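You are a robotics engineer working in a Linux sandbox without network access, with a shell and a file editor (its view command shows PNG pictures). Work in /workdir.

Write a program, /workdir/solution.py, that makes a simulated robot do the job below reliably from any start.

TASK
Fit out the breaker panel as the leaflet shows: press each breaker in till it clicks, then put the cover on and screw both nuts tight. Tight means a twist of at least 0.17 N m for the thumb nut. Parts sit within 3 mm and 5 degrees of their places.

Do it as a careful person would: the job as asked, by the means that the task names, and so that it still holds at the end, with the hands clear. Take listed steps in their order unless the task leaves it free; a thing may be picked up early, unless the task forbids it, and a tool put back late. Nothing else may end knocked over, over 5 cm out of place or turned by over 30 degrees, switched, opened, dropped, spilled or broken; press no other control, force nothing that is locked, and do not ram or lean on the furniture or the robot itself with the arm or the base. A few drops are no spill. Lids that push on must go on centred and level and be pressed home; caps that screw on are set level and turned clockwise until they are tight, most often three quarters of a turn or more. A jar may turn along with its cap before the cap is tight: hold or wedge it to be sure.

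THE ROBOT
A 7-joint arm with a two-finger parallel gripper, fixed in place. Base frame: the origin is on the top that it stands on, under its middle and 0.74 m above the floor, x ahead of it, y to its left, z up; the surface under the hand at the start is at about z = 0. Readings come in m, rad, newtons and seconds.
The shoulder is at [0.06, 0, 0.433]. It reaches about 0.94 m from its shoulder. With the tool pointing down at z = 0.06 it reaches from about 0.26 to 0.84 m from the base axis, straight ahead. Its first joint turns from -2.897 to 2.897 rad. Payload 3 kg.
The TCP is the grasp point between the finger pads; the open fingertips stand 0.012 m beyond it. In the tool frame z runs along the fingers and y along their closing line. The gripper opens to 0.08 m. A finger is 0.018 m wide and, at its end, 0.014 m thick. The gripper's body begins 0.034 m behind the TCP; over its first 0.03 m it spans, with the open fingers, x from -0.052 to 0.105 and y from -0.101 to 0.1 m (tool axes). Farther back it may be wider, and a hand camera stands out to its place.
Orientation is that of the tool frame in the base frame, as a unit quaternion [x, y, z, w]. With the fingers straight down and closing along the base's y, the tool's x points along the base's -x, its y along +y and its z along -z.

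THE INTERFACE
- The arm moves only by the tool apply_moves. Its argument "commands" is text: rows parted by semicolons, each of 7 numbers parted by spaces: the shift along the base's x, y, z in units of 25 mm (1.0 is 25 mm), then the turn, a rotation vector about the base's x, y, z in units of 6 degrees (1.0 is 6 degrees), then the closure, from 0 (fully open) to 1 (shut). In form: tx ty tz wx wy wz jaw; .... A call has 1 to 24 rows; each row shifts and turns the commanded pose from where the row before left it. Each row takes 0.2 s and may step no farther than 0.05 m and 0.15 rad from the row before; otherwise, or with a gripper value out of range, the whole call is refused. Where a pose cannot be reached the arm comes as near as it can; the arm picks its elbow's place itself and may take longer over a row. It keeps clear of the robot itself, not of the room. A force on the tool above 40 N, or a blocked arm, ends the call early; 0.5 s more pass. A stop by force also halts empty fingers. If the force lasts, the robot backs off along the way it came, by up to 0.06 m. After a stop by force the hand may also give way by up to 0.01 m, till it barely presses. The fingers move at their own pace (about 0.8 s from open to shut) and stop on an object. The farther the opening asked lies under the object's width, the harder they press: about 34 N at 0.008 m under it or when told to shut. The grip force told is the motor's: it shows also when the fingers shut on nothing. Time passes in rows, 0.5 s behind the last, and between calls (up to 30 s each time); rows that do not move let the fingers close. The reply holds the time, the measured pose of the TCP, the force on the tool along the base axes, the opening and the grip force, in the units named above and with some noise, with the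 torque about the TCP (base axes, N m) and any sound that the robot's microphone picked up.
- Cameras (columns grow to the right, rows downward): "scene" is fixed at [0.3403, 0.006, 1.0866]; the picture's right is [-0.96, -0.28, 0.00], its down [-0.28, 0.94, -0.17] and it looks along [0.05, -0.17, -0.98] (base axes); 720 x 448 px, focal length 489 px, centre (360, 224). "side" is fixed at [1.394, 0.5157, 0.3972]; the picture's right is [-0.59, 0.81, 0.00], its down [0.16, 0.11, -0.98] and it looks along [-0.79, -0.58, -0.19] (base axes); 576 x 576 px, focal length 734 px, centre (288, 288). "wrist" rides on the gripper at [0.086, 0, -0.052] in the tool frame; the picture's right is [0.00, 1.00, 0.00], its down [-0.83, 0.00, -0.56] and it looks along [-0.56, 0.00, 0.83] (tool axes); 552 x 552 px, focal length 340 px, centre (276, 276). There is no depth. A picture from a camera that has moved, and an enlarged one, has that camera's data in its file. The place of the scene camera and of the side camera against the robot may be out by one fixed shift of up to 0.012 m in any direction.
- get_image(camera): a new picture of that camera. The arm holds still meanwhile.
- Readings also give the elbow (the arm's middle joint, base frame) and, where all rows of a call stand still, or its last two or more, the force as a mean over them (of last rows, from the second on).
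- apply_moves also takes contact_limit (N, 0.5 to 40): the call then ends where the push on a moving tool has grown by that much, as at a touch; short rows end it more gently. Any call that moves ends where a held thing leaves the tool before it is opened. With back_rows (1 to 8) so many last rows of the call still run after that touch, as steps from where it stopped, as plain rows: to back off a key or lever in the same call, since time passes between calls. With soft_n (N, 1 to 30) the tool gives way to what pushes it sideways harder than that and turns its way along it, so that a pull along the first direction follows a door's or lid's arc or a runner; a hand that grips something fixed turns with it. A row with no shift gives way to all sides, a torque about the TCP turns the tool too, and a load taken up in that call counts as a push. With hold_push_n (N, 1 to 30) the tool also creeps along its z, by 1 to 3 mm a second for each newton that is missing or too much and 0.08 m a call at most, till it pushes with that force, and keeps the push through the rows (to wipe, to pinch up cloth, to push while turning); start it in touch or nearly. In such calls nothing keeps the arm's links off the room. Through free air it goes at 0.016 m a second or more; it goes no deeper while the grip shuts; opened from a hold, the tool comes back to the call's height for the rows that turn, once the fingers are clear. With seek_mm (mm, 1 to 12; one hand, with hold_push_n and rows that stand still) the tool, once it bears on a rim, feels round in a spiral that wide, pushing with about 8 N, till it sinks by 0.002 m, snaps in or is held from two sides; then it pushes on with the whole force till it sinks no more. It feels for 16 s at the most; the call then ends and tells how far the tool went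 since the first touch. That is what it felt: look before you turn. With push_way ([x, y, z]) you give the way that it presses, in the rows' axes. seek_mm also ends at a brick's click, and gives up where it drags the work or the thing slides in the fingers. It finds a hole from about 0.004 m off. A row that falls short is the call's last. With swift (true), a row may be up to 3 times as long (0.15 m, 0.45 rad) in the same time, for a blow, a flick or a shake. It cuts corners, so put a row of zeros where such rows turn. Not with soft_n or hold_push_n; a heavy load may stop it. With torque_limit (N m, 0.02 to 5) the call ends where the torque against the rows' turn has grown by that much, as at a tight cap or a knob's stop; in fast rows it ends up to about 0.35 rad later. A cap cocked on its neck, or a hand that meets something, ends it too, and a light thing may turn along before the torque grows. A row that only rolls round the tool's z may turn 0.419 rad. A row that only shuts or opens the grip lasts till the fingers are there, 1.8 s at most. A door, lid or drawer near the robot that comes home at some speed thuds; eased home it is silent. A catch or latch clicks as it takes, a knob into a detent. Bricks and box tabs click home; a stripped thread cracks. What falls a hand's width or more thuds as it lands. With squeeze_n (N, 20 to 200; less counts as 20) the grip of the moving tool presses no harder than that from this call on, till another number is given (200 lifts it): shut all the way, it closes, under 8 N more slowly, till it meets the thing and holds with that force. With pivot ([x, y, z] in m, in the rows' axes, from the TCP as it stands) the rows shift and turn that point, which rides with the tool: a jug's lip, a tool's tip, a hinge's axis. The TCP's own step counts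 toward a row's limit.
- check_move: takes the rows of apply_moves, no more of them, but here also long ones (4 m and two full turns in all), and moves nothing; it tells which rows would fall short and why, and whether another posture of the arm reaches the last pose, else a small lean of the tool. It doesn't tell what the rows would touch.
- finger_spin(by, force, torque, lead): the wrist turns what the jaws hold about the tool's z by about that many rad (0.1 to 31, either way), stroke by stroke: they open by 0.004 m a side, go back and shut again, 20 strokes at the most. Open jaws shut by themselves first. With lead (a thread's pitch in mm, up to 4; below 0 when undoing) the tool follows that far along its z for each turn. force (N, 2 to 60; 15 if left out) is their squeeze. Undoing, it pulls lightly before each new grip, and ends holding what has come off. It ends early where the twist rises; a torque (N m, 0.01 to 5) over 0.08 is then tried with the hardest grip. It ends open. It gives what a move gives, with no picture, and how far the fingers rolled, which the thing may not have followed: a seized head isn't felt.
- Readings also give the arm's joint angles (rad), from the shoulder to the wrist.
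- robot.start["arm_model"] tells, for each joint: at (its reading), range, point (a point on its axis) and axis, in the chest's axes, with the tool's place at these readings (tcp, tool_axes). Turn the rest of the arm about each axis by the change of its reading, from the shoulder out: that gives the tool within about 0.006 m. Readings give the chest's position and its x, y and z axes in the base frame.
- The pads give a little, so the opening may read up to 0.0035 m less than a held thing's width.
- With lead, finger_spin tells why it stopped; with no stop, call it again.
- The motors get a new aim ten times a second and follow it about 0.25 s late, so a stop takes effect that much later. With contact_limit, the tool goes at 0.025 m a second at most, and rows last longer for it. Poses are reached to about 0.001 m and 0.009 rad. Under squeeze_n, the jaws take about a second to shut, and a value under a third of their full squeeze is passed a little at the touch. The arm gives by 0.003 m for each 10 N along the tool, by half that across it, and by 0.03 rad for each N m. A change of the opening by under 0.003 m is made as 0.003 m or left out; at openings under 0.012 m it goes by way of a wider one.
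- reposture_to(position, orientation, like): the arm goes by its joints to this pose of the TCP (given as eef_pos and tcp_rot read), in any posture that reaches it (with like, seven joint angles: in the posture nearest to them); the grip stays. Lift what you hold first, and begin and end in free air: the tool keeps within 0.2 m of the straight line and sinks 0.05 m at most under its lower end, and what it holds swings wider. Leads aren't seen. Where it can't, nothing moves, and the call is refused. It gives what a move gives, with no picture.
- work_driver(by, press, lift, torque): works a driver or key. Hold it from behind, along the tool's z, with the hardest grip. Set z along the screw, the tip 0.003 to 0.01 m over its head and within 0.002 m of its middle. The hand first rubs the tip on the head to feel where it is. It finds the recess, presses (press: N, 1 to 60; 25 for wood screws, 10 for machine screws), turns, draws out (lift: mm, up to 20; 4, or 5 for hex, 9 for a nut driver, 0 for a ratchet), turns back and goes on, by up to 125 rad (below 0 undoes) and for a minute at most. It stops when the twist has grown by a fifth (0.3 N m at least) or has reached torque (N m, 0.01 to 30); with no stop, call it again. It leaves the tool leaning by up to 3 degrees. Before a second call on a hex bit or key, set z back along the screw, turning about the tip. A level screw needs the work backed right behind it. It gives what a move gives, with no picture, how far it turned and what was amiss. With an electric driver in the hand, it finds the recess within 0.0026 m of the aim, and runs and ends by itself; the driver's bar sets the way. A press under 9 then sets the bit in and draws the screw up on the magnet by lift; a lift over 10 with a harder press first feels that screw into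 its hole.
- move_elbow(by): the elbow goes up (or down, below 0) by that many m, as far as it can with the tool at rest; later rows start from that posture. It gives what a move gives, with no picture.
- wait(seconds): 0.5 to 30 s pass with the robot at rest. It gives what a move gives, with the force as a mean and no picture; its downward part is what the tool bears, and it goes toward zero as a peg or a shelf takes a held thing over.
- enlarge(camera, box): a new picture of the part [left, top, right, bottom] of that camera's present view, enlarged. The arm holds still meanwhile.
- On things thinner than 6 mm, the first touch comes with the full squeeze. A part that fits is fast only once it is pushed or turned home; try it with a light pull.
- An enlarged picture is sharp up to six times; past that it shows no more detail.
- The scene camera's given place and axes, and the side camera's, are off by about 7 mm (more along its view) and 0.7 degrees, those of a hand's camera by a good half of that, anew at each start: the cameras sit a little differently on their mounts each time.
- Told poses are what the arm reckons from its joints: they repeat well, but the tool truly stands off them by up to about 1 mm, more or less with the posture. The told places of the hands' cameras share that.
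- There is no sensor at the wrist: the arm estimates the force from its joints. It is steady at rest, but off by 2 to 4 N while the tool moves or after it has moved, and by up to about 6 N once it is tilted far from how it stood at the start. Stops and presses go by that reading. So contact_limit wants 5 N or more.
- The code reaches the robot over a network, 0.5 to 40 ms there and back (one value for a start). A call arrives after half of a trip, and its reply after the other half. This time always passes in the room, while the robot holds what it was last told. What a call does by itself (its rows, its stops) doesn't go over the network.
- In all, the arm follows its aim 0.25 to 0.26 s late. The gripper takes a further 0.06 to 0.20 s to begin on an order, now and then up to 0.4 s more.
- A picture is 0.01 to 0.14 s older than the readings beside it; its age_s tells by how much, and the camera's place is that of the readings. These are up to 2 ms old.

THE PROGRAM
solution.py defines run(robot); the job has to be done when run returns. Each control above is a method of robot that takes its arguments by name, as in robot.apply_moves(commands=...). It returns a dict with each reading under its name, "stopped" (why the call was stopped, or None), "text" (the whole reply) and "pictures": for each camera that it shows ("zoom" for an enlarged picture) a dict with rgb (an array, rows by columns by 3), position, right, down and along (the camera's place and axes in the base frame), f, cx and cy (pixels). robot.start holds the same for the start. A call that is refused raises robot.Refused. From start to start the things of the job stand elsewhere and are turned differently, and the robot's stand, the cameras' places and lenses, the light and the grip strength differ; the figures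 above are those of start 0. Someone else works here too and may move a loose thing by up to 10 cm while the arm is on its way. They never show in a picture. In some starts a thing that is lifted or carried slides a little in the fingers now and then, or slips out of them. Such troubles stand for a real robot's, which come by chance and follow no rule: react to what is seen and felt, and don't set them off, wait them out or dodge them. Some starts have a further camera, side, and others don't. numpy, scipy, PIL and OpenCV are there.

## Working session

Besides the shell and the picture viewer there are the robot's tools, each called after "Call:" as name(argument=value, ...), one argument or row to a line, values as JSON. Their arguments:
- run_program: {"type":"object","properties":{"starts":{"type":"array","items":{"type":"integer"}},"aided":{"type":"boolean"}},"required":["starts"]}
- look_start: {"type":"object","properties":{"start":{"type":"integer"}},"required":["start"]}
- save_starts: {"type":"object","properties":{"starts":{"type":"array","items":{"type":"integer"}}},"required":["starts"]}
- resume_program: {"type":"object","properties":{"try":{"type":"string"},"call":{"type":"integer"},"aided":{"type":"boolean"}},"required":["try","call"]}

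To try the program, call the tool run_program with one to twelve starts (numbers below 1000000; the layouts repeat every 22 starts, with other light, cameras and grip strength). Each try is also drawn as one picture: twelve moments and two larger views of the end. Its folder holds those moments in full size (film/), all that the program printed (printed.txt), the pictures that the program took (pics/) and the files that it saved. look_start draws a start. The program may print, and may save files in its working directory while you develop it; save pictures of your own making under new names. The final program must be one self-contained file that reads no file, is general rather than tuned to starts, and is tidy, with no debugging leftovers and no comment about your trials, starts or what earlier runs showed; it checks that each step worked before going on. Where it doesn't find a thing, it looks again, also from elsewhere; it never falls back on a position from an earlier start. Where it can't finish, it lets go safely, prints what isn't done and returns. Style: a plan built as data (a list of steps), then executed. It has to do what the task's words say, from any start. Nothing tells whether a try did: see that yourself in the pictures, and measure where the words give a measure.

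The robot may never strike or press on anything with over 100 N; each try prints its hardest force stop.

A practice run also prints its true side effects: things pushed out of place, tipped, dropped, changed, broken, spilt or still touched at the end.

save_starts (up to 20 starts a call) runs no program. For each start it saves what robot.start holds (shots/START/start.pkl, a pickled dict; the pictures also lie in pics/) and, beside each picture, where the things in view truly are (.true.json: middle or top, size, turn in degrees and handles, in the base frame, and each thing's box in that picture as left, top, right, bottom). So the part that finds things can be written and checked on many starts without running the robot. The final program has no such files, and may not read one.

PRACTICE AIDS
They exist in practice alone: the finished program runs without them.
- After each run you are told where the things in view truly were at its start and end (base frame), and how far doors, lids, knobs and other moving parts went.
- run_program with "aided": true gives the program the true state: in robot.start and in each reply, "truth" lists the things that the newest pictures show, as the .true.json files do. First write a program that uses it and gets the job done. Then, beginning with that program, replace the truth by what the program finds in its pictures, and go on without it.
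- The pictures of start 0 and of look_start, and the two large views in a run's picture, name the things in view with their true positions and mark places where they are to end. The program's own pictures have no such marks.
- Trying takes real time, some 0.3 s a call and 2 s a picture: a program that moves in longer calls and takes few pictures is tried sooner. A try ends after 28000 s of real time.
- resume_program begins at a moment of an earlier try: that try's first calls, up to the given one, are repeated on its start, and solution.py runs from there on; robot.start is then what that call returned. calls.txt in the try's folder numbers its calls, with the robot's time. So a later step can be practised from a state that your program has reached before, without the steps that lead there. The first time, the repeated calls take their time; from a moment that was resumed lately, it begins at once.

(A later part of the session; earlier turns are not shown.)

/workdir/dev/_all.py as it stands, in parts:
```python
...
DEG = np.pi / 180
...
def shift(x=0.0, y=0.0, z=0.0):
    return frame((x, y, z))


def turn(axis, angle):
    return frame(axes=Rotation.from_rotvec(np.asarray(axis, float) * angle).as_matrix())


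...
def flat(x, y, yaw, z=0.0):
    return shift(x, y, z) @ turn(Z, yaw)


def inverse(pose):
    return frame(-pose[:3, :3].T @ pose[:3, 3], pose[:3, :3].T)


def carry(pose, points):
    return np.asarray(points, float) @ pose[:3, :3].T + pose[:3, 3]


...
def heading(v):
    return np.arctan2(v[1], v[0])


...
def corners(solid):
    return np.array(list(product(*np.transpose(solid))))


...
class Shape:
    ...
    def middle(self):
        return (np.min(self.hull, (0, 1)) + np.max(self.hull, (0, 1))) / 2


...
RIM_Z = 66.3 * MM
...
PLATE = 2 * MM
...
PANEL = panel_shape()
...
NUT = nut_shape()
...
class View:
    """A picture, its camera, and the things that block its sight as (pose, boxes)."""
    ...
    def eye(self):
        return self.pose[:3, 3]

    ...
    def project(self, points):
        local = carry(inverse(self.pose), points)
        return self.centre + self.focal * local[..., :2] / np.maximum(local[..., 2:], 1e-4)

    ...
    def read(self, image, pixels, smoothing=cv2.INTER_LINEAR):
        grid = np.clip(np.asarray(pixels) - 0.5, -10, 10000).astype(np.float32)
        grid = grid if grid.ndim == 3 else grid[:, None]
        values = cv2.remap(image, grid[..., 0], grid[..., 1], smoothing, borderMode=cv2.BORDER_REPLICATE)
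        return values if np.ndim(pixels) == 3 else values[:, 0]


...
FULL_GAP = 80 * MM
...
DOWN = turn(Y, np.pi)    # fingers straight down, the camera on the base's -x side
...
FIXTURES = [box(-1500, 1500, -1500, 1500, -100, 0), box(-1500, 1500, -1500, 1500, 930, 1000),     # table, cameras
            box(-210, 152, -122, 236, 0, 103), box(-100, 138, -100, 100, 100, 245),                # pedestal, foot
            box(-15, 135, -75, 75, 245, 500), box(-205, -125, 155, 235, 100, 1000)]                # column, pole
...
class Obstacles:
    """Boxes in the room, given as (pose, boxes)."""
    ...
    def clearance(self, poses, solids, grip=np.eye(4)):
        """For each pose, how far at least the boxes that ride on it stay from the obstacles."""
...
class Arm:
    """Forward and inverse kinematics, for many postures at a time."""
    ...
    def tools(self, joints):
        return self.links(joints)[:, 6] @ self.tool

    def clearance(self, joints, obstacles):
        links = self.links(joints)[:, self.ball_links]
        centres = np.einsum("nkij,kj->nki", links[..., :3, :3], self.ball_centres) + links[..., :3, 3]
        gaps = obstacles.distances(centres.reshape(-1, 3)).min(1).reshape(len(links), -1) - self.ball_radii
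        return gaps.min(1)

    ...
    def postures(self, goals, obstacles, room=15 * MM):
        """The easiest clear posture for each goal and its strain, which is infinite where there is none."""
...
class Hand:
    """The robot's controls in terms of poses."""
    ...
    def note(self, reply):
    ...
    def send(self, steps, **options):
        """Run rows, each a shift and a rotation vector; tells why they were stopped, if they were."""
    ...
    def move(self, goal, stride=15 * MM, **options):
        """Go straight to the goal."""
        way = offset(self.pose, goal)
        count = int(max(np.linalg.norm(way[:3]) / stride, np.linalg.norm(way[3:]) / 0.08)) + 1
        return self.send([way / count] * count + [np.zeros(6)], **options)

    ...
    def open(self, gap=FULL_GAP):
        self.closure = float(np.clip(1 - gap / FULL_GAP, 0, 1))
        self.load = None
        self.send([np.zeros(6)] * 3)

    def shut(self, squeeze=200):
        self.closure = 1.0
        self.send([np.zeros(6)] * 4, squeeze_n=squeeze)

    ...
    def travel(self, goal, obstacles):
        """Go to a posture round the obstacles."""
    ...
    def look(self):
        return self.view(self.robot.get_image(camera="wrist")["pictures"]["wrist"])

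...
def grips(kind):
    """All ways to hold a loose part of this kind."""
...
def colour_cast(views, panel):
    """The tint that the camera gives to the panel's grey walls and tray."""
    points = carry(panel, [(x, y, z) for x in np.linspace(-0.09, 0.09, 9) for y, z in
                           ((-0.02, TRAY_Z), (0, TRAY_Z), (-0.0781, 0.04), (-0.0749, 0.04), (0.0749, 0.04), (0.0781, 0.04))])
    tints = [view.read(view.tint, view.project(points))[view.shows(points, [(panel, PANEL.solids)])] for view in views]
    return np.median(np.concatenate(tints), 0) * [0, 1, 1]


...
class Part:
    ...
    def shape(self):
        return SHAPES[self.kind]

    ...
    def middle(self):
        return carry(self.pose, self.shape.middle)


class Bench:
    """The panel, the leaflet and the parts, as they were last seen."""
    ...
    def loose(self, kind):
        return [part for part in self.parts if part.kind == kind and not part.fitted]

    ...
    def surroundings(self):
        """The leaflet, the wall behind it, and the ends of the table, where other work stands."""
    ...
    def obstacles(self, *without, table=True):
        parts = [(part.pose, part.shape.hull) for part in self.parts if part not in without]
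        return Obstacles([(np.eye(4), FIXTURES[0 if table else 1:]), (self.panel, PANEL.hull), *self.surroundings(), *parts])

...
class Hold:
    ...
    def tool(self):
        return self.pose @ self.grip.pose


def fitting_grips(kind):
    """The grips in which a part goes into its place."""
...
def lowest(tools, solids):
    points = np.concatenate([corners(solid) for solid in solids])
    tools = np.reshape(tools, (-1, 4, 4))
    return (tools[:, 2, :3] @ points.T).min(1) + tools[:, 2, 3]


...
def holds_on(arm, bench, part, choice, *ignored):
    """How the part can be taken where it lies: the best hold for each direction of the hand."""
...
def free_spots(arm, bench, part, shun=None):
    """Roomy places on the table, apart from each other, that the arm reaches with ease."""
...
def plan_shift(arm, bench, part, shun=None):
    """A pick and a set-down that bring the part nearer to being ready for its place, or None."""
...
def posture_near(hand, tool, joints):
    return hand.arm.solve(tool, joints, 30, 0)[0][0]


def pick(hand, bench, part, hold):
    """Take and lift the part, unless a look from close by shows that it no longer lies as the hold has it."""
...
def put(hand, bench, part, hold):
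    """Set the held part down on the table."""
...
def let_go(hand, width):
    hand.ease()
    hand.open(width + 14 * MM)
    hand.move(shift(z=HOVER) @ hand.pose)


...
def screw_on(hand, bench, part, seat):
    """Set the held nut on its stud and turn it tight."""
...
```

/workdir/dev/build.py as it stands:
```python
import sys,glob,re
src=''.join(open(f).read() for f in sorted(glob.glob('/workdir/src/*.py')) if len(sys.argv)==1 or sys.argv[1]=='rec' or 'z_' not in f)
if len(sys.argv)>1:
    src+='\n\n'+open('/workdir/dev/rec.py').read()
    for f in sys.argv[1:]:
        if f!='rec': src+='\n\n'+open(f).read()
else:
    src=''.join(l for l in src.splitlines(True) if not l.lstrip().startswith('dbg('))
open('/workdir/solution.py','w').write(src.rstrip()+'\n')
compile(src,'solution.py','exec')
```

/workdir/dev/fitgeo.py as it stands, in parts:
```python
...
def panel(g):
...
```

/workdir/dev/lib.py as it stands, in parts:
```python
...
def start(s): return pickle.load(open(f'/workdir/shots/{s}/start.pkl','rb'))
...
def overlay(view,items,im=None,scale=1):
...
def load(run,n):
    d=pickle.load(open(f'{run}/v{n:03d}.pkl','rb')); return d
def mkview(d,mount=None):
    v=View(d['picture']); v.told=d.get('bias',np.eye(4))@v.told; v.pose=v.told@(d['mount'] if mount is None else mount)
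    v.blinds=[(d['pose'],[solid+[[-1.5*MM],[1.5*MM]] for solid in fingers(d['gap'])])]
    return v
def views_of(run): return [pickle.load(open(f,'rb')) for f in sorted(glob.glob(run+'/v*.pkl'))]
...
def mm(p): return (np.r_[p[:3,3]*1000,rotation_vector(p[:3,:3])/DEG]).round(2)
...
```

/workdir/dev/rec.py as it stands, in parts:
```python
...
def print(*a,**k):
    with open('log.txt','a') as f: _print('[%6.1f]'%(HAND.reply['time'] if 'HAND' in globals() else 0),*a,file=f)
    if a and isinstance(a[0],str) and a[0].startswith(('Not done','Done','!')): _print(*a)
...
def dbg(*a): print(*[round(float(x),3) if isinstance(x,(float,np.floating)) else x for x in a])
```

```bash
cd /workdir && grep -E "pick|pressed|after|laid|heard" runs/014_start14/log.txt | cut -c1-150; tail -n 16 runs/014_start14/log.txt | cut -c1-200
```

```text
[  50.5] pick red w 0.044 lean 20.079 cost 1.41 at [ 0.647  -0.1498  0.024 ]
[  84.4] pick red w 0.044 lean 0.067 cost 0.001 at [ 0.6194 -0.1446  0.0357]
[ 116.5]    [apply_moves t=117.5] heard: snap  [-4.5, 3.9, 24.5]
[ 117.5]   pressed True 0.173 [-4.5  3.9 24.5]
[ 122.0] after red True 0.858 [-0.12  0.34  0.53  0.14  0.23 -0.07]
[ 122.0] pick green w 0.065 lean 15.098 cost 1.076 at [ 0.5894 -0.2962  0.0115]
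[ 147.2] pick green w 0.044 lean 30.006 cost 2.059 at [ 0.6191 -0.144   0.0117]
[ 182.7] pick green w 0.044 lean 0.061 cost 0.001 at [ 0.6195 -0.1445  0.0358]
[ 214.5]    [apply_moves t=215.4] heard: snap  [-3.5, 5.2, 25.5]
[ 215.4]   pressed True 0.048 [-3.5  5.2 25.5]
[ 219.8] after green True 0.79 [ 0.11  0.01 -0.1   0.1  -0.12 -0.12]
[ 219.8] pick blue w 0.044 lean 0.062 cost 1.227 at [ 0.4797 -0.2252  0.0362]
[ 245.9]    [apply_moves t=246.8] heard: snap  [-4.8, 4.5, 22.8]
[ 246.8]   pressed True -0.089 [-4.8  4.5 22.8]
[ 250.9] after blue True 0.789 [-0.41  0.27 -0.18  0.13  0.01 -0.08]
[ 250.9] pick green w 0.044 lean 30.032 cost 1.458 at [ 0.6759 -0.2974  0.0115]
[ 279.1] pick green w 0.044 lean 0.079 cost 0.144 at [ 0.6052 -0.1747  0.0355]
[ 310.1]    [apply_moves t=311.0] heard: snap  [-0.2, 0.6, 5.4]
[ 311.0]   pressed True -0.001 [-0.2  0.6  5.4]
[ 315.1] after green True 0.818 [ 0.1  -0.   -0.49 -0.03  0.11 -0.19]
[ 315.1] pick yellow w 0.065 lean 14.993 cost 1.303 at [ 0.2744 -0.1156  0.0237]
[ 340.6] pick yellow w 0.044 lean 30.074 cost 1.291 at [ 0.5891 -0.1446  0.0241]
[ 371.0] pick yellow w 0.044 lean 0.047 cost 0.001 at [ 0.5897 -0.1448  0.036 ]
[ 402.0]    [apply_moves t=402.9] heard: snap  [0.8, 0.1, 7.4]
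[ 402.9]   pressed True 0.154 [0.8 0.1 7.4]
[ 407.1] after yellow True 0.864 [ 0.09 -0.31  0.26 -0.09  0.11  0.32]
[ 407.1] pick blue w 0.065 lean 14.98 cost 0.994 at [ 0.6263 -0.4314  0.0109]
[ 434.8] pick blue w 0.044 lean 30.012 cost 1.421 at [ 0.6051 -0.1745  0.0121]
[ 464.6] pick blue w 0.044 lean 0.084 cost 0.001 at [ 0.6046 -0.1747  0.0355]
[ 493.0]    [apply_moves t=493.9] heard: snap  [2.7, -1.2, -0.9]
[ 493.9]   pressed True 0.508 [ 2.7 -1.2 -0.9]
[ 498.0] after blue True 0.944 [-0.21  0.12 -0.    0.04  0.43  0.07]
[ 498.0] pick cover w 0.012 lean 0.445 cost 0.978 at [ 0.0753 -0.2743  0.0292]
[ 527.0]   laid 0.905 [ 0.2  0.6 -3.3] [-0.04, -0.18, -0.01]
[ 531.3] after cover True 0.974 [-0.23 -0.23  0.26  0.07 -0.06 -0.39]
[ 491.2]    [apply_moves t=493.0] stopped in row 6: the force on the tool changed by as much as was asked; the commanded pose now lies on the row's line, as far along as the tool got STOPPED [0.4, 2.6
[ 493.0]   touch 1.108 [0.4 2.6 7.4]
[ 493.0]    [apply_moves t=493.9] heard: snap  [2.7, -1.2, -0.9]
[ 493.9]   pressed True 0.508 [ 2.7 -1.2 -0.9]
[ 498.0] after blue True 0.944 [-0.21  0.12 -0.    0.04  0.43  0.07]
[ 498.0] pick cover w 0.012 lean 0.445 cost 0.978 at [ 0.0753 -0.2743  0.0292]
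[ 505.4]   hover v 82 True 0.914 [ 0.73  0.32  0.58 -0.2  -0.3   0.03]
[ 512.1]   shut 0.012 38.2 [ 0.4 -0.1  0.2] [ 0.55 -0.26  0.09  0.02  0.1   0.24]
[ 514.2]   in hand v 83 0.975 391 [-0.39 -0.17 -0.22 -0.05 -0.01  0.09] gap 0.012 [ 0.3  0.4 -0.9]
[ 521.2]   in hand v 84 0.99 392 [ 0.1   0.   -0.18 -0.13 -0.03 -0.02] gap 0.012 [ 2.4 -1.1 -2.3]
[ 521.2]   panel 1.0 47 [-0.24 -0.11  0.05 -0.01  0.   -0.01]
[ 522.9]   in hand v 85 0.917 389 [ 0.32  0.19 -0.63 -0.32 -0.44 -0.28] gap 0.012 [ 0.6 -1.6 -3. ]
[ 522.9]   panel 0.722 12 [ 0.88 -0.   -0.76 -0.02 -0.04 -0.03]
[ 524.3]    [apply_moves t=527.0] stopped in row 11: the force on the tool changed by as much as was asked; the commanded pose now lies on the row's line, as far along as the tool got STOPPED [0.2, 0.
[ 527.0]   laid 0.905 [ 0.2  0.6 -3.3] [-0.04, -0.18, -0.01]
[ 531.3] after cover True 0.974 [-0.23 -0.23  0.26  0.07 -0.06 -0.39]
```

```bash
cd /workdir && cat >> dev/lib.py <<'E'
def bench_of(d):
    b=Bench(d['bench'][0]); b.leaflet=d['bench'][1]; b.parts=[Part(k,p,fitted=f) for k,p,f in d['bench'][2]]; return b
E
cat > dev/t.py <<'E'
exec(open('/workdir/dev/lib.py').read())
D=views_of('runs/014_start14'); b=bench_of(D[-1]); b0=bench_of(D[19]); arm=Arm(start(14))
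b.footing+=[p.middle[:2] for p in b0.parts]+list(carry(b.panel,corners(PANEL.hull[4]))[:,:2])
for part in b.loose('nut'):
    print(mm(inverse(b.panel)@part.pose))
    H=holds_on(arm,b,part,grips('nut')); print(len(H),[(round(h.cost,1),int(np.degrees(np.arccos(min(1,-h.tool[2,2]))))) for h in H[:10]])
    print(len(holds_on(arm,b,part,fitting_grips('nut'))), len(free_spots(arm,b,part)), plan_shift(arm,b,part) is not None)
    print([lowest(h.grip.pose,h.grip.hand)[0] for h in H[:6]])
E
python3 dev/t.py
```

```text
[-156.36   52.99   -1.02    0.06   -0.14  179.91]
12 [(np.float64(2.1), 30), (np.float64(2.1), 30), (np.float64(2.1), 30), (np.float64(2.4), 30), (np.float64(2.6), 30), (np.float64(2.6), 29), (np.float64(2.6), 29), (np.float64(2.6), 30), (np.float64(3.2), 40), (np.float64(3.2), 40)]
0 8 True
[np.float64(0.002857695154586736), np.float64(0.002857695154586738), np.float64(0.002857695154586736), np.float64(0.002857695154586736), np.float64(0.002857695154586738), np.float64(0.002857695154586736)]
[-15.53 133.87  -1.05   0.13  -0.04 179.91]
0 []
0 8 False
[]
```

```bash
cd /workdir && cat > dev/t.py <<'E'
exec(open('/workdir/dev/lib.py').read())
D=views_of('runs/014_start14'); b=bench_of(D[-1]); arm=Arm(start(14)); print(mm(inverse(b.panel)@b.leaflet))
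part=b.loose('nut')[1]
things={'fix':(np.eye(4),FIXTURES[1:]),'panel':(b.panel,PANEL.hull),'leaf':b.surroundings()[0],'wall':b.surroundings()[1]}
things.update({p.kind+str(i):(p.pose,p.shape.hull) for i,p in enumerate(b.parts) if p is not part})
G=grips('nut'); tools=np.array([part.pose@g.pose for g in G]); c=b.obstacles(part,table=False).clearance(tools,G[0].hand)
for k in np.argsort(-c)[:6]:
    t=inverse(b.panel)@tools[k]; print(round(c[k]*1000,1),t[:3,3]*1000,t[:3,0],t[:3,2])
    print('   ',{n:(int(np.argmin(v)),round(float(min(v))*1000,1)) for n,th in things.items() for v in [[Obstacles([th]).clearance(tools[k],[s])[0] for s in G[0].hand]] if min(v)<.012})
E
python3 dev/t.py
```

```text
[ 40.55 176.16   4.08  60.15   0.39   1.16]
2.7 [-15.511 133.866  15.448] [-0.001 -0.985  0.173] [-0.002 -0.173 -0.985]
    {'panel': (5, 9.2), 'leaf': (4, 2.7), 'cover4': (5, 7.2)}
1.7 [-15.514 133.867  13.448] [-0.001 -0.985  0.173] [-0.002 -0.173 -0.985]
    {'panel': (5, 7.2), 'leaf': (4, 1.7), 'cover4': (5, 5.2)}
0.7 [-15.511 133.866  15.448] [ 0.254 -0.952  0.173] [ 0.043 -0.167 -0.985]
    {'panel': (5, 9.2), 'leaf': (4, 0.7), 'cover4': (5, 7.2)}
0.7 [-15.511 133.866  15.448] [-0.256 -0.951  0.174] [-0.047 -0.167 -0.985]
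    {'panel': (5, 9.3), 'leaf': (4, 0.7), 'cover4': (5, 7.2)}
-0.3 [-15.514 133.867  13.448] [ 0.254 -0.952  0.173] [ 0.043 -0.167 -0.985]
    {'panel': (5, 7.2), 'leaf': (4, -0.3), 'cover4': (5, 5.2)}
-0.3 [-15.514 133.867  13.448] [-0.256 -0.951  0.174] [-0.047 -0.167 -0.985]
    {'panel': (5, 7.3), 'leaf': (4, -0.3), 'cover4': (5, 5.2)}
```

```bash
cd /workdir && tail -n 3 runs/014_start14/calls.txt | cut -c1-150 && cat > dev/resume.py <<'E'
import glob as _glob
def resumed(robot,run,s,n=None):
    class R:
        start=pickle.load(open(f'/workdir/shots/{s}/start.pkl','rb'))
        def __getattr__(self,k): return getattr(robot,k)
    hand=Hand(R()); F=sorted(_glob.glob(f'/workdir/runs/{run}/v*.pkl')); d=pickle.load(open(F[-1 if n is None else n-1],'rb'))
    hand.mount=d['mount']; hand.bias=d['bias']; hand.note(robot.wait(seconds=0.5)); hand.closure=1-hand.gap/FULL_GAP if d['load'] is None else 1.0; hand.load=d['load']
    b=Bench(d['bench'][0]); b.leaflet=d['bench'][1]; b.parts=[Part(k,p,fitted=f) for k,p,f in d['bench'][2]]
    V=[]
    for f in F[:4]:
        x=pickle.load(open(f,'rb')); v=View(x['picture']); v.pose=x['bias']@v.told@d['mount']; V.append(v)
    b.cast=colour_cast(V,b.panel)
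    for f in F[:24]:
        x=pickle.load(open(f,'rb'))
        if x['bench']: b.footing+=[p[:2,3] for k,p,_ in x['bench'][2]]
    b.footing+=list(carry(b.panel,corners(PANEL.hull[4]))[:,:2])
    return hand,b
E
cat > dev/e4.py <<'E'
def run(robot):
    hand,bench=resumed(robot,'014_start14',14)
    part=bench.loose('nut')[0]
    for _ in range(6):
        H=holds_on(hand.arm,bench,part,fitting_grips(part.kind))
        if H:
            if pick(hand,bench,part,H[0]): break
            continue
        a,c=plan_shift(hand.arm,bench,part)
        if pick(hand,bench,part,a): put(hand,bench,part,c)
    seat=shift(-.08,-.061,RIM_Z+PLATE)
    seats=[seat@turn(Z,a*DEG) for a in range(0,360,30)]
    tools=[bench.panel@s@inverse(hand.load[0]) for s in seats]
    q,st=hand.arm.postures(tools,bench.obstacles(part)); k=np.argmin(st+abs(q[:,6]+0.8)); seat=seats[k]
    hand.travel(posture_near(hand,shift(z=0.05)@tools[k],q[k]),bench.obstacles(part))
    screw_on(hand,bench,part,seat)
    let_go(hand,0.024); hand.look()
E
python3 dev/build.py dev/resume.py dev/e4.py
```

```text
368 529.4 s apply_moves
369 531.3 s apply_moves
370 531.3 s get_image
```

Call:
resume_program(
  try="014_start14",
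  call=370,
  aided=true,
)

```text
start 14: the program ran to its end; ended at 756 s after 50 calls; force stops 0; side effects: none; picture: runs/015_start14/film.png
truly, at the start (base frame, m): panel cover middle [0.076, -0.274, 0.03], turned 92.0 degrees; red double breaker middle [0.648, -0.15, 0.025], turned 130.0 degrees; green breaker middle [0.59, -0.296, 0.012], turned 62.0 degrees; blue breaker middle [0.482, -0.224, 0.037], turned -179.0 degrees; green breaker middle [0.676, -0.297, 0.012], turned -149.0 degrees; yellow double breaker middle [0.275, -0.117, 0.025], turned -92.0 degrees; blue breaker middle [0.627, -0.43, 0.012], turned 26.0 degrees; thumb nut middle [0.507, -0.347, 0.007], turned -109.0 degrees; thumb nut middle [0.366, -0.429, 0.007], turned -51.0 degrees; panel leaflet middle [0.312, -0.567, 0.133], turned -179.0 degrees; cover rest middle [0.076, -0.274, 0.009], turned -178.0 degrees; blue knob middle [-0.065, -0.365, 0.019], turned 0.0 degrees; blue cartridge middle [-0.065, -0.275, 0.027], turned -110.0 degrees
truly, at the end (base frame, m): panel cover middle [0.35, -0.295, 0.079], turned 180.0 degrees; red double breaker middle [0.426, -0.295, 0.051], turned -180.0 degrees; green breaker middle [0.388, -0.295, 0.051], turned 180.0 degrees; blue breaker middle [0.363, -0.295, 0.051], turned -180.0 degrees; green breaker middle [0.337, -0.295, 0.051], turned 180.0 degrees; yellow double breaker middle [0.299, -0.295, 0.051], turned -180.0 degrees; blue breaker middle [0.261, -0.295, 0.051], turned -180.0 degrees; thumb nut middle [0.43, -0.234, 0.076], turned -53.0 degrees; thumb nut middle [0.366, -0.429, 0.007], turned -51.0 degrees; panel leaflet middle [0.312, -0.567, 0.133], turned -179.0 degrees; cover rest middle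 [0.075, -0.274, 0.009], turned -178.0 degrees
```

```bash
cd /workdir && cut -c1-420 runs/015_start14/log.txt | sed 's/dict_keys.*chest axes/../'
```

```text
[ 532.4] pick nut w 0.024 lean 30.019 cost 2.061 at [ 0.5062 -0.347   0.0059]
[ 543.9]   hover v 1 True 0.835 [0.28 0.44 0.1  0.   0.   0.  ]
[ 550.6]   shut 0.024 37.6 [-1.  -0.5  1.1] [ 0.75 -0.41  0.28 -0.33 -0.18 -0.12]
[ 552.8]   in hand v 2 0.853 75 [  4.33  -0.36   0.06  -0.21 -19.19  -0.22] gap 0.024 [-0.1  1.4 -1.4]
[ 555.0]   in hand v 3 0.829 75 [ 0.14 -0.03 -0.03 -0.08 -0.71 -0.04] gap 0.024 [-0.8 -0.2 -1.2]
[ 559.2]    [apply_moves t=560.4] stopped in row 3: the force on the tool changed by as much as was asked; the commanded pose now lies on the row's line, as far along as the tool got STOPPED [-0.4, 0.7, 1.4]
[ 560.4]   put True [ 0.2059 -0.1652  3.959 ] [-0.4  0.7  1.4]
[ 561.7]    [apply_moves t=562.6] out of reach, approached as far as the arm can: row 2 (row 2: the arm is stretched; short by 0.013 m and 0.0 rad)  [-0.2, 0.6, -1.4]
[ 562.6]   stands v 4 True 0.735 [-2.98 -0.13 -0.69  0.   -0.    0.  ]
[ 562.6] pick nut w 0.024 lean 0.002 cost 0.283 at [ 0.6016 -0.174   0.0064]
[ 569.6]   hover v 5 True 0.885 [ 0.12  0.32 -0.15  0.    0.   -0.  ]
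[ 576.1]   shut 0.024 37.8 [-0.5 -0.4 -0.3] [-0.04 -0.24  0.17 -0.06 -0.1   0.  ]
[ 578.3]   in hand v 6 1.0 62 [-0.56 -0.19  0.36  0.38 -0.08 -0.  ] gap 0.024 [0.  0.7 0.1]
[ 581.7]   in hand v 7 1.0 62 [-0.21  0.06  0.14  0.2   0.27 -0.  ] gap 0.024 [ 1.1 -0.9 -0.5]
[ 581.7]   panel 0.888 12 [ 0.16  0.   -0.05  0.    0.    0.01]
[ 583.9]   in hand v 8 1.0 62 [ 0.03 -0.   -0.01  0.01 -0.04  0.  ] gap 0.024 [ 1.3  0.9 -0.5]
[ 583.9]   panel 0.851 12 [ 0.19 -0.01 -0.1   0.01 -0.    0.01]
[ 585.2]    [apply_moves t=587.4] stopped in row 8: the force on the tool changed by as much as was asked; the commanded pose now lies on the row's line, as far along as the tool got STOPPED [1.3, 0.0, 0.9]
[ 587.4]   nut touch 5.881 [1.3 0.  0.9] [-0.51 -0.33 -5.88 -0.08 -0.26 -0.26]
[ 587.4]   in hand v 9 1.0 62 [-0.04 -0.03  0.13 -0.08  0.25 -0.  ] gap 0.024 [1.3 0.  0.9]
[ 587.4]    [finger_spin t=628.5] fingers rolled: 12.008 | strokes: 5  [1.9, -0.6, 0.8]
[ 628.5]   spun 3.681 [ 1.9 -0.6  0.8] 0.038 [ -0.6   -0.46  -3.68  -0.75  -0.91 147.78] [-0.094  0.56  -0.307  2.457  0.913  0.215  1.321] ..', 'fingers rolled', 'strokes', 'truth', 'pictures'])
[ 628.5]   nut at 10 0.981 [-0.75  0.06  4.73 -0.03 -0.05  0.  ]
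[ 628.5]    [finger_spin t=677.5] fingers rolled: 12.008 | strokes: 5  [1.0, -0.4, -0.1]
[ 677.5]   spun 1.081 [ 1.  -0.4 -0.1] 0.038 [ -0.3   -0.08  -1.08  -0.9   -1.79 115.9 ] [-0.194  0.552 -0.215  2.47   0.853  0.155  0.799] ..', 'fingers rolled', 'strokes', 'truth', 'pictures'])
[ 677.5]   nut at 11 0.972 [-0.47  0.36  2.88 -0.01 -0.04  0.  ]
[ 677.5]    [finger_spin t=727.5] fingers rolled: 12.008 | strokes: 5  [0.6, -0.5, -0.3]
[ 727.5]   spun -1.419 [ 0.6 -0.5 -0.3] 0.038 [ 0.01 -0.51  1.41 -0.95 -1.64 83.91] [-0.305  0.545 -0.129  2.482  0.738  0.124  0.316] ..', 'fingers rolled', 'strokes', 'truth', 'pictures'])
[ 727.5]   nut at 12 0.981 [-0.61  0.33  0.79 -0.01 -0.   -0.  ]
[ 727.5]    [finger_spin t=751.1] fingers rolled: 1.815 | strokes: 4 | stopped: the twist at the wrist rose to the torque asked for STOPPED [0.9, -0.1, -0.6]
[ 751.1]   spun -1.019 [ 0.9 -0.1 -0.6] 0.038 [ 0.2  -0.3   1.02  0.61 -1.92  9.83] [-0.529  0.527  0.003  2.532  0.227  0.054 -0.581] ..', 'fingers rolled', 'strokes', 'truth', 'pictures'])
[ 751.1]   nut at 13 1.0 [-0.39 -0.23  0.23  0.02 -0.01  0.  ]
```

```bash
cd /workdir && cat > dev/t.py <<'E'
exec(open('/workdir/dev/lib.py').read())
D=views_of('runs/015_start14'); ims=[]
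for n in (2,8,9,13):
    d=D[n-1]; v=mkview(d)
    pose=d['pose']@d['load'][0] if d['load'] is not None else d['bench'][0]@shift(-.08,-.061,RIM_Z+PLATE)
    im=overlay(v,[(NUT,pose)],scale=3); c=(v.project(pose[:3,3])*3).astype(int)
    ims.append(im[c[1]-260:c[1]+240,c[0]-250:c[0]+250])
cv2.imwrite('v/m.png',np.vstack([np.hstack(ims[:2]),np.hstack(ims[2:])]))
E
python3 dev/t.py
```

```text
(no output)
```

View /workdir/v/m.png

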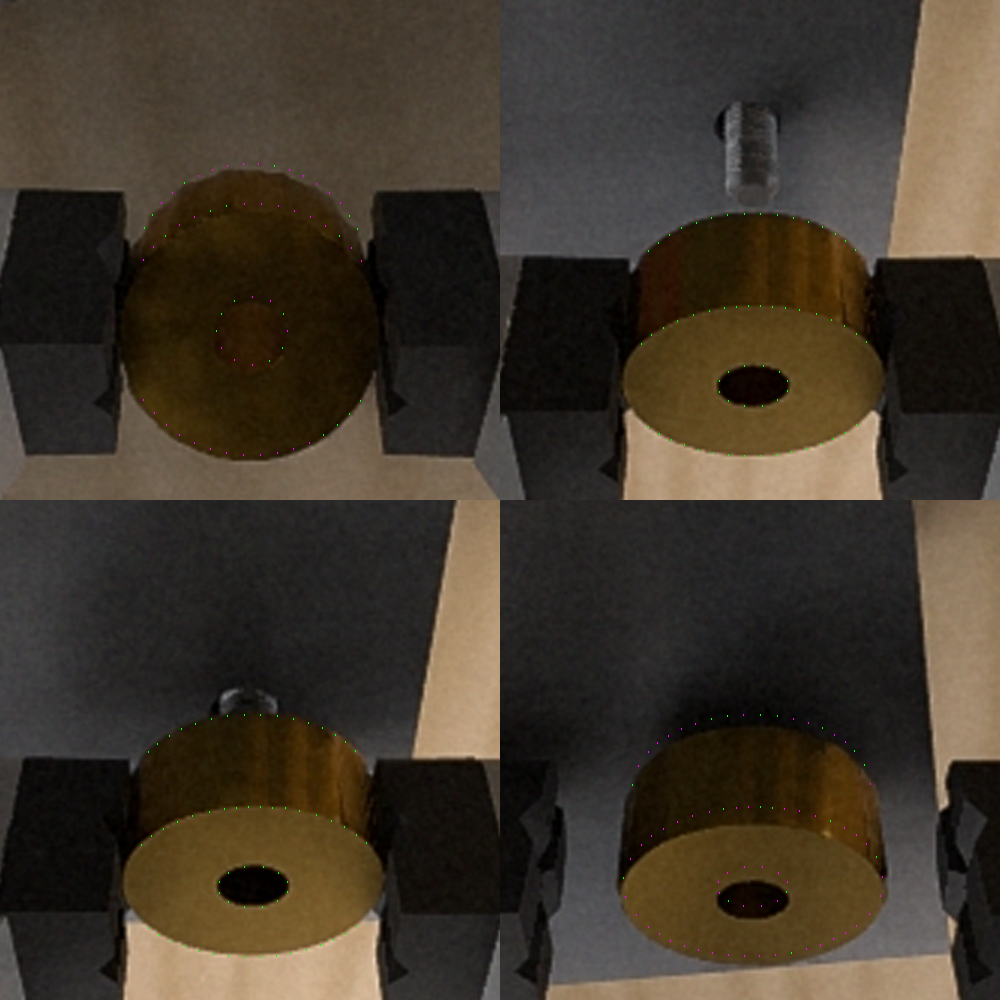

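```bash
cd /workdir && tail -n 8 runs/015_start14/calls.txt | cut -c1-150 && cat > dev/e5.py <<'E'
def run(robot):
    hand,bench=resumed(robot,'015_start14',14,13)
    hand.load=None; hand.closure=1-0.038/FULL_GAP
    def nut():
        hand.look(); return [t for t in hand._truth if 'thumb' in t['name'] and t['centre'][2]>.05][0]
    t=nut(); dbg(t)
    g=flat(*carry(bench.panel,(-.0804,-.0612,0))[:2],heading(hand.pose[:3,0])+np.pi,bench.level+RIM_Z+PLATE+0.0165)@DOWN
    hand.move(g); hand.note(robot.wait(seconds=1)); dbg('free',hand.force,hand.reply['moment'])
    hand.shut(); p0=hand.pose.copy(); hand.note(robot.wait(seconds=1)); dbg('shut',hand.force,hand.reply['moment'])
    for k in range(24):
        a=1.5 if k<12 else 5
        s=hand.send([np.r_[0,0,0,0,0,-a*DEG]]+[np.zeros(6)]*4)
        dbg(k,s,mm(inverse(p0)@hand.pose)[[2,5]],hand.force,hand.reply['moment'],nut().get('turn_deg',None) if k%2 else '',[v for q,v in hand._truth[0].items() if 0])
        if k%2: dbg('   ',{q:v for q,v in nut().items() if q not in('name','box','size')}) if k%4==3 else None
        if 'crack' in hand.reply['text']: break
    hand.open(); hand.move(shift(z=.08)@hand.pose)
E
python3 dev/build.py dev/resume.py dev/e5.py
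```

```text
413 727.5 s finger_spin
414 727.5 s get_image
415 751.1 s finger_spin
416 751.1 s get_image
417 752.5 s apply_moves
418 753.8 s apply_moves
419 755.7 s apply_moves
420 755.7 s get_image
```

Call:
resume_program(
  try="015_start14",
  call=416,
  aided=true,
)

```text
start 14: the program ran to its end; ended at 799 s after 50 calls; force stops 0; side effects: none; picture: runs/016_start14/film.png
truly, at the start (base frame, m): panel cover middle [0.076, -0.274, 0.03], turned 92.0 degrees; red double breaker middle [0.648, -0.15, 0.025], turned 130.0 degrees; green breaker middle [0.59, -0.296, 0.012], turned 62.0 degrees; blue breaker middle [0.482, -0.224, 0.037], turned -179.0 degrees; green breaker middle [0.676, -0.297, 0.012], turned -149.0 degrees; yellow double breaker middle [0.275, -0.117, 0.025], turned -92.0 degrees; blue breaker middle [0.627, -0.43, 0.012], turned 26.0 degrees; thumb nut middle [0.507, -0.347, 0.007], turned -109.0 degrees; thumb nut middle [0.366, -0.429, 0.007], turned -51.0 degrees; panel leaflet middle [0.312, -0.567, 0.133], turned -179.0 degrees; cover rest middle [0.076, -0.274, 0.009], turned -178.0 degrees; blue knob middle [-0.065, -0.365, 0.019], turned 0.0 degrees; blue cartridge middle [-0.065, -0.275, 0.027], turned -110.0 degrees
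truly, at the end (base frame, m): panel cover middle [0.35, -0.295, 0.079], turned 180.0 degrees; red double breaker middle [0.426, -0.295, 0.051], turned -180.0 degrees; green breaker middle [0.388, -0.295, 0.051], turned 180.0 degrees; blue breaker middle [0.363, -0.295, 0.051], turned -180.0 degrees; green breaker middle [0.337, -0.295, 0.051], turned 180.0 degrees; yellow double breaker middle [0.299, -0.295, 0.051], turned -180.0 degrees; blue breaker middle [0.261, -0.295, 0.051], turned -180.0 degrees; thumb nut middle [0.43, -0.234, 0.076], turned -65.0 degrees; thumb nut middle [0.366, -0.429, 0.007], turned -51.0 degrees; panel leaflet middle [0.312, -0.567, 0.133], turned -179.0 degrees; cover rest middle [0.075, -0.274, 0.009], turned -178.0 degrees
```

```bash
cd /workdir && cut -c1-220 $(ls -d runs/016* | tail -1)/log.txt
```

```text
[ 752.2] {'name': 'thumb nut', 'centre': [0.43, -0.234, 0.076], 'size': [0.025, 0.025, 0.014], 'yaw': -53.0, 'tilt': 0, 'foot_top_z': [0.069, 0.083]}
[ 754.7] free [ 1.5 -0.7 -0.1] [-0.12, 0.13, 0.02]
[ 757.9] shut [-0.3 -4.  -0.1] [-0.3, 0.09, 0.18]
[ 759.4] 0 None [0.   1.27] [ 0.1 -2.   0.5] [0.02, 0.1, 0.31]  []
[ 760.9] 1 None [0.   2.76] [-3.2 -2.6  0.9] [0.17, -0.1, 0.03] None []
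[ 762.5] 2 None [0.   4.25] [0.4 1.1 0.8] [0.14, 0.02, 0.2]  []
[ 764.0] 3 None [0.   5.65] [-2.1 -3.2  1.8] [-0.15, 0.26, 0.05] None []
[ 764.0]     {'centre': [0.43, -0.234, 0.076], 'yaw': -57.0, 'tilt': 0, 'foot_top_z': [0.069, 0.083]}
[ 765.6] 4 None [0.   7.38] [1.1 1.3 0.9] [0.05, 0.07, 0.06]  []
[ 767.1] 5 None [0.   8.66] [ 2.6 -3.2 -0.3] [-0.12, 0.27, 0.14] None []
[ 768.6] 6 None [ 0.   10.05] [ 1.  -3.3 -0.4] [-0.53, 0.25, 0.15]  []
[ 770.1] 7 None [ 0.   11.81] [ 0.8 -6.1 -0.5] [0.0, 0.06, 0.12] None []
[ 770.1]     {'centre': [0.43, -0.234, 0.076], 'yaw': -61.0, 'tilt': 0, 'foot_top_z': [0.069, 0.083]}
[ 771.7] 8 None [-0.1  13.09] [ 0.7 -5.6 -0.3] [-0.24, 0.06, 0.24]  []
[ 773.2] 9 None [-0.1  14.73] [-0.8 -5.4  2.4] [0.01, -0.16, 0.11] None []
[ 774.8] 10 None [-0.1  16.59] [ 0.7 -3.7  0.3] [0.1, -0.21, 0.3]  []
[ 776.3] 11 None [-0.1  18.01] [ 1.7 -5.5  0.9] [-0.01, 0.19, 0.22] None []
[ 776.3]     {'centre': [0.43, -0.234, 0.076], 'yaw': -62.0, 'tilt': 0, 'foot_top_z': [0.069, 0.083]}
[ 777.8] 12 None [-0.1  22.76] [-0.6 -3.9  0.5] [0.26, -0.05, 0.16]  []
[ 779.3] 13 None [-0.1  27.95] [ 1.2 -4.1  1. ] [-0.22, 0.1, 0.05] None []
[ 780.9] 14 None [-0.1  33.06] [ 0.3 -3.2  0.9] [-0.14, 0.33, -0.04]  []
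[ 782.4] 15 None [ 0.   37.89] [-0.1 -3.6  1.5] [-0.25, 0.38, 0.15] None []
[ 782.4]     {'centre': [0.43, -0.234, 0.076], 'yaw': -62.0, 'tilt': 0, 'foot_top_z': [0.069, 0.083]}
[ 784.0] 16 None [ 0.   42.55] [-0.8 -3.5  0.1] [-0.12, -0.08, 0.24]  []
[ 785.5] 17 None [ 0.   47.47] [-3.3 -3.   2. ] [-0.21, 0.11, 0.0] None []
[ 787.0] 18 None [ 0.1  52.66] [-2.5 -3.1  1.9] [-0.12, 0.16, 0.11]  []
[ 788.5] 19 None [ 0.1  58.07] [-2.7 -4.4  0.7] [0.2, -0.23, -0.07] None []
[ 788.5]     {'centre': [0.43, -0.234, 0.076], 'yaw': -64.0, 'tilt': 0, 'foot_top_z': [0.069, 0.083]}
[ 790.1] 20 None [ 0.1  63.16] [-1.3 -1.7  1. ] [-0.27, 0.17, -0.07]  []
[ 791.6] 21 None [ 0.2  67.81] [-3.9 -2.9  2. ] [0.04, 0.45, 0.13] None []
[ 793.2] 22 None [ 0.4 72.7] [-3.6 -1.2 -0.5] [-0.19, -0.17, 0.36]  []
[ 794.7] 23 None [ 0.5  77.65] [-2.9 -1.8  0.8] [-0.06, -0.11, 0.29] None []
[ 794.7]     {'centre': [0.43, -0.234, 0.076], 'yaw': -65.0, 'tilt': 0, 'foot_top_z': [0.069, 0.083]}
```

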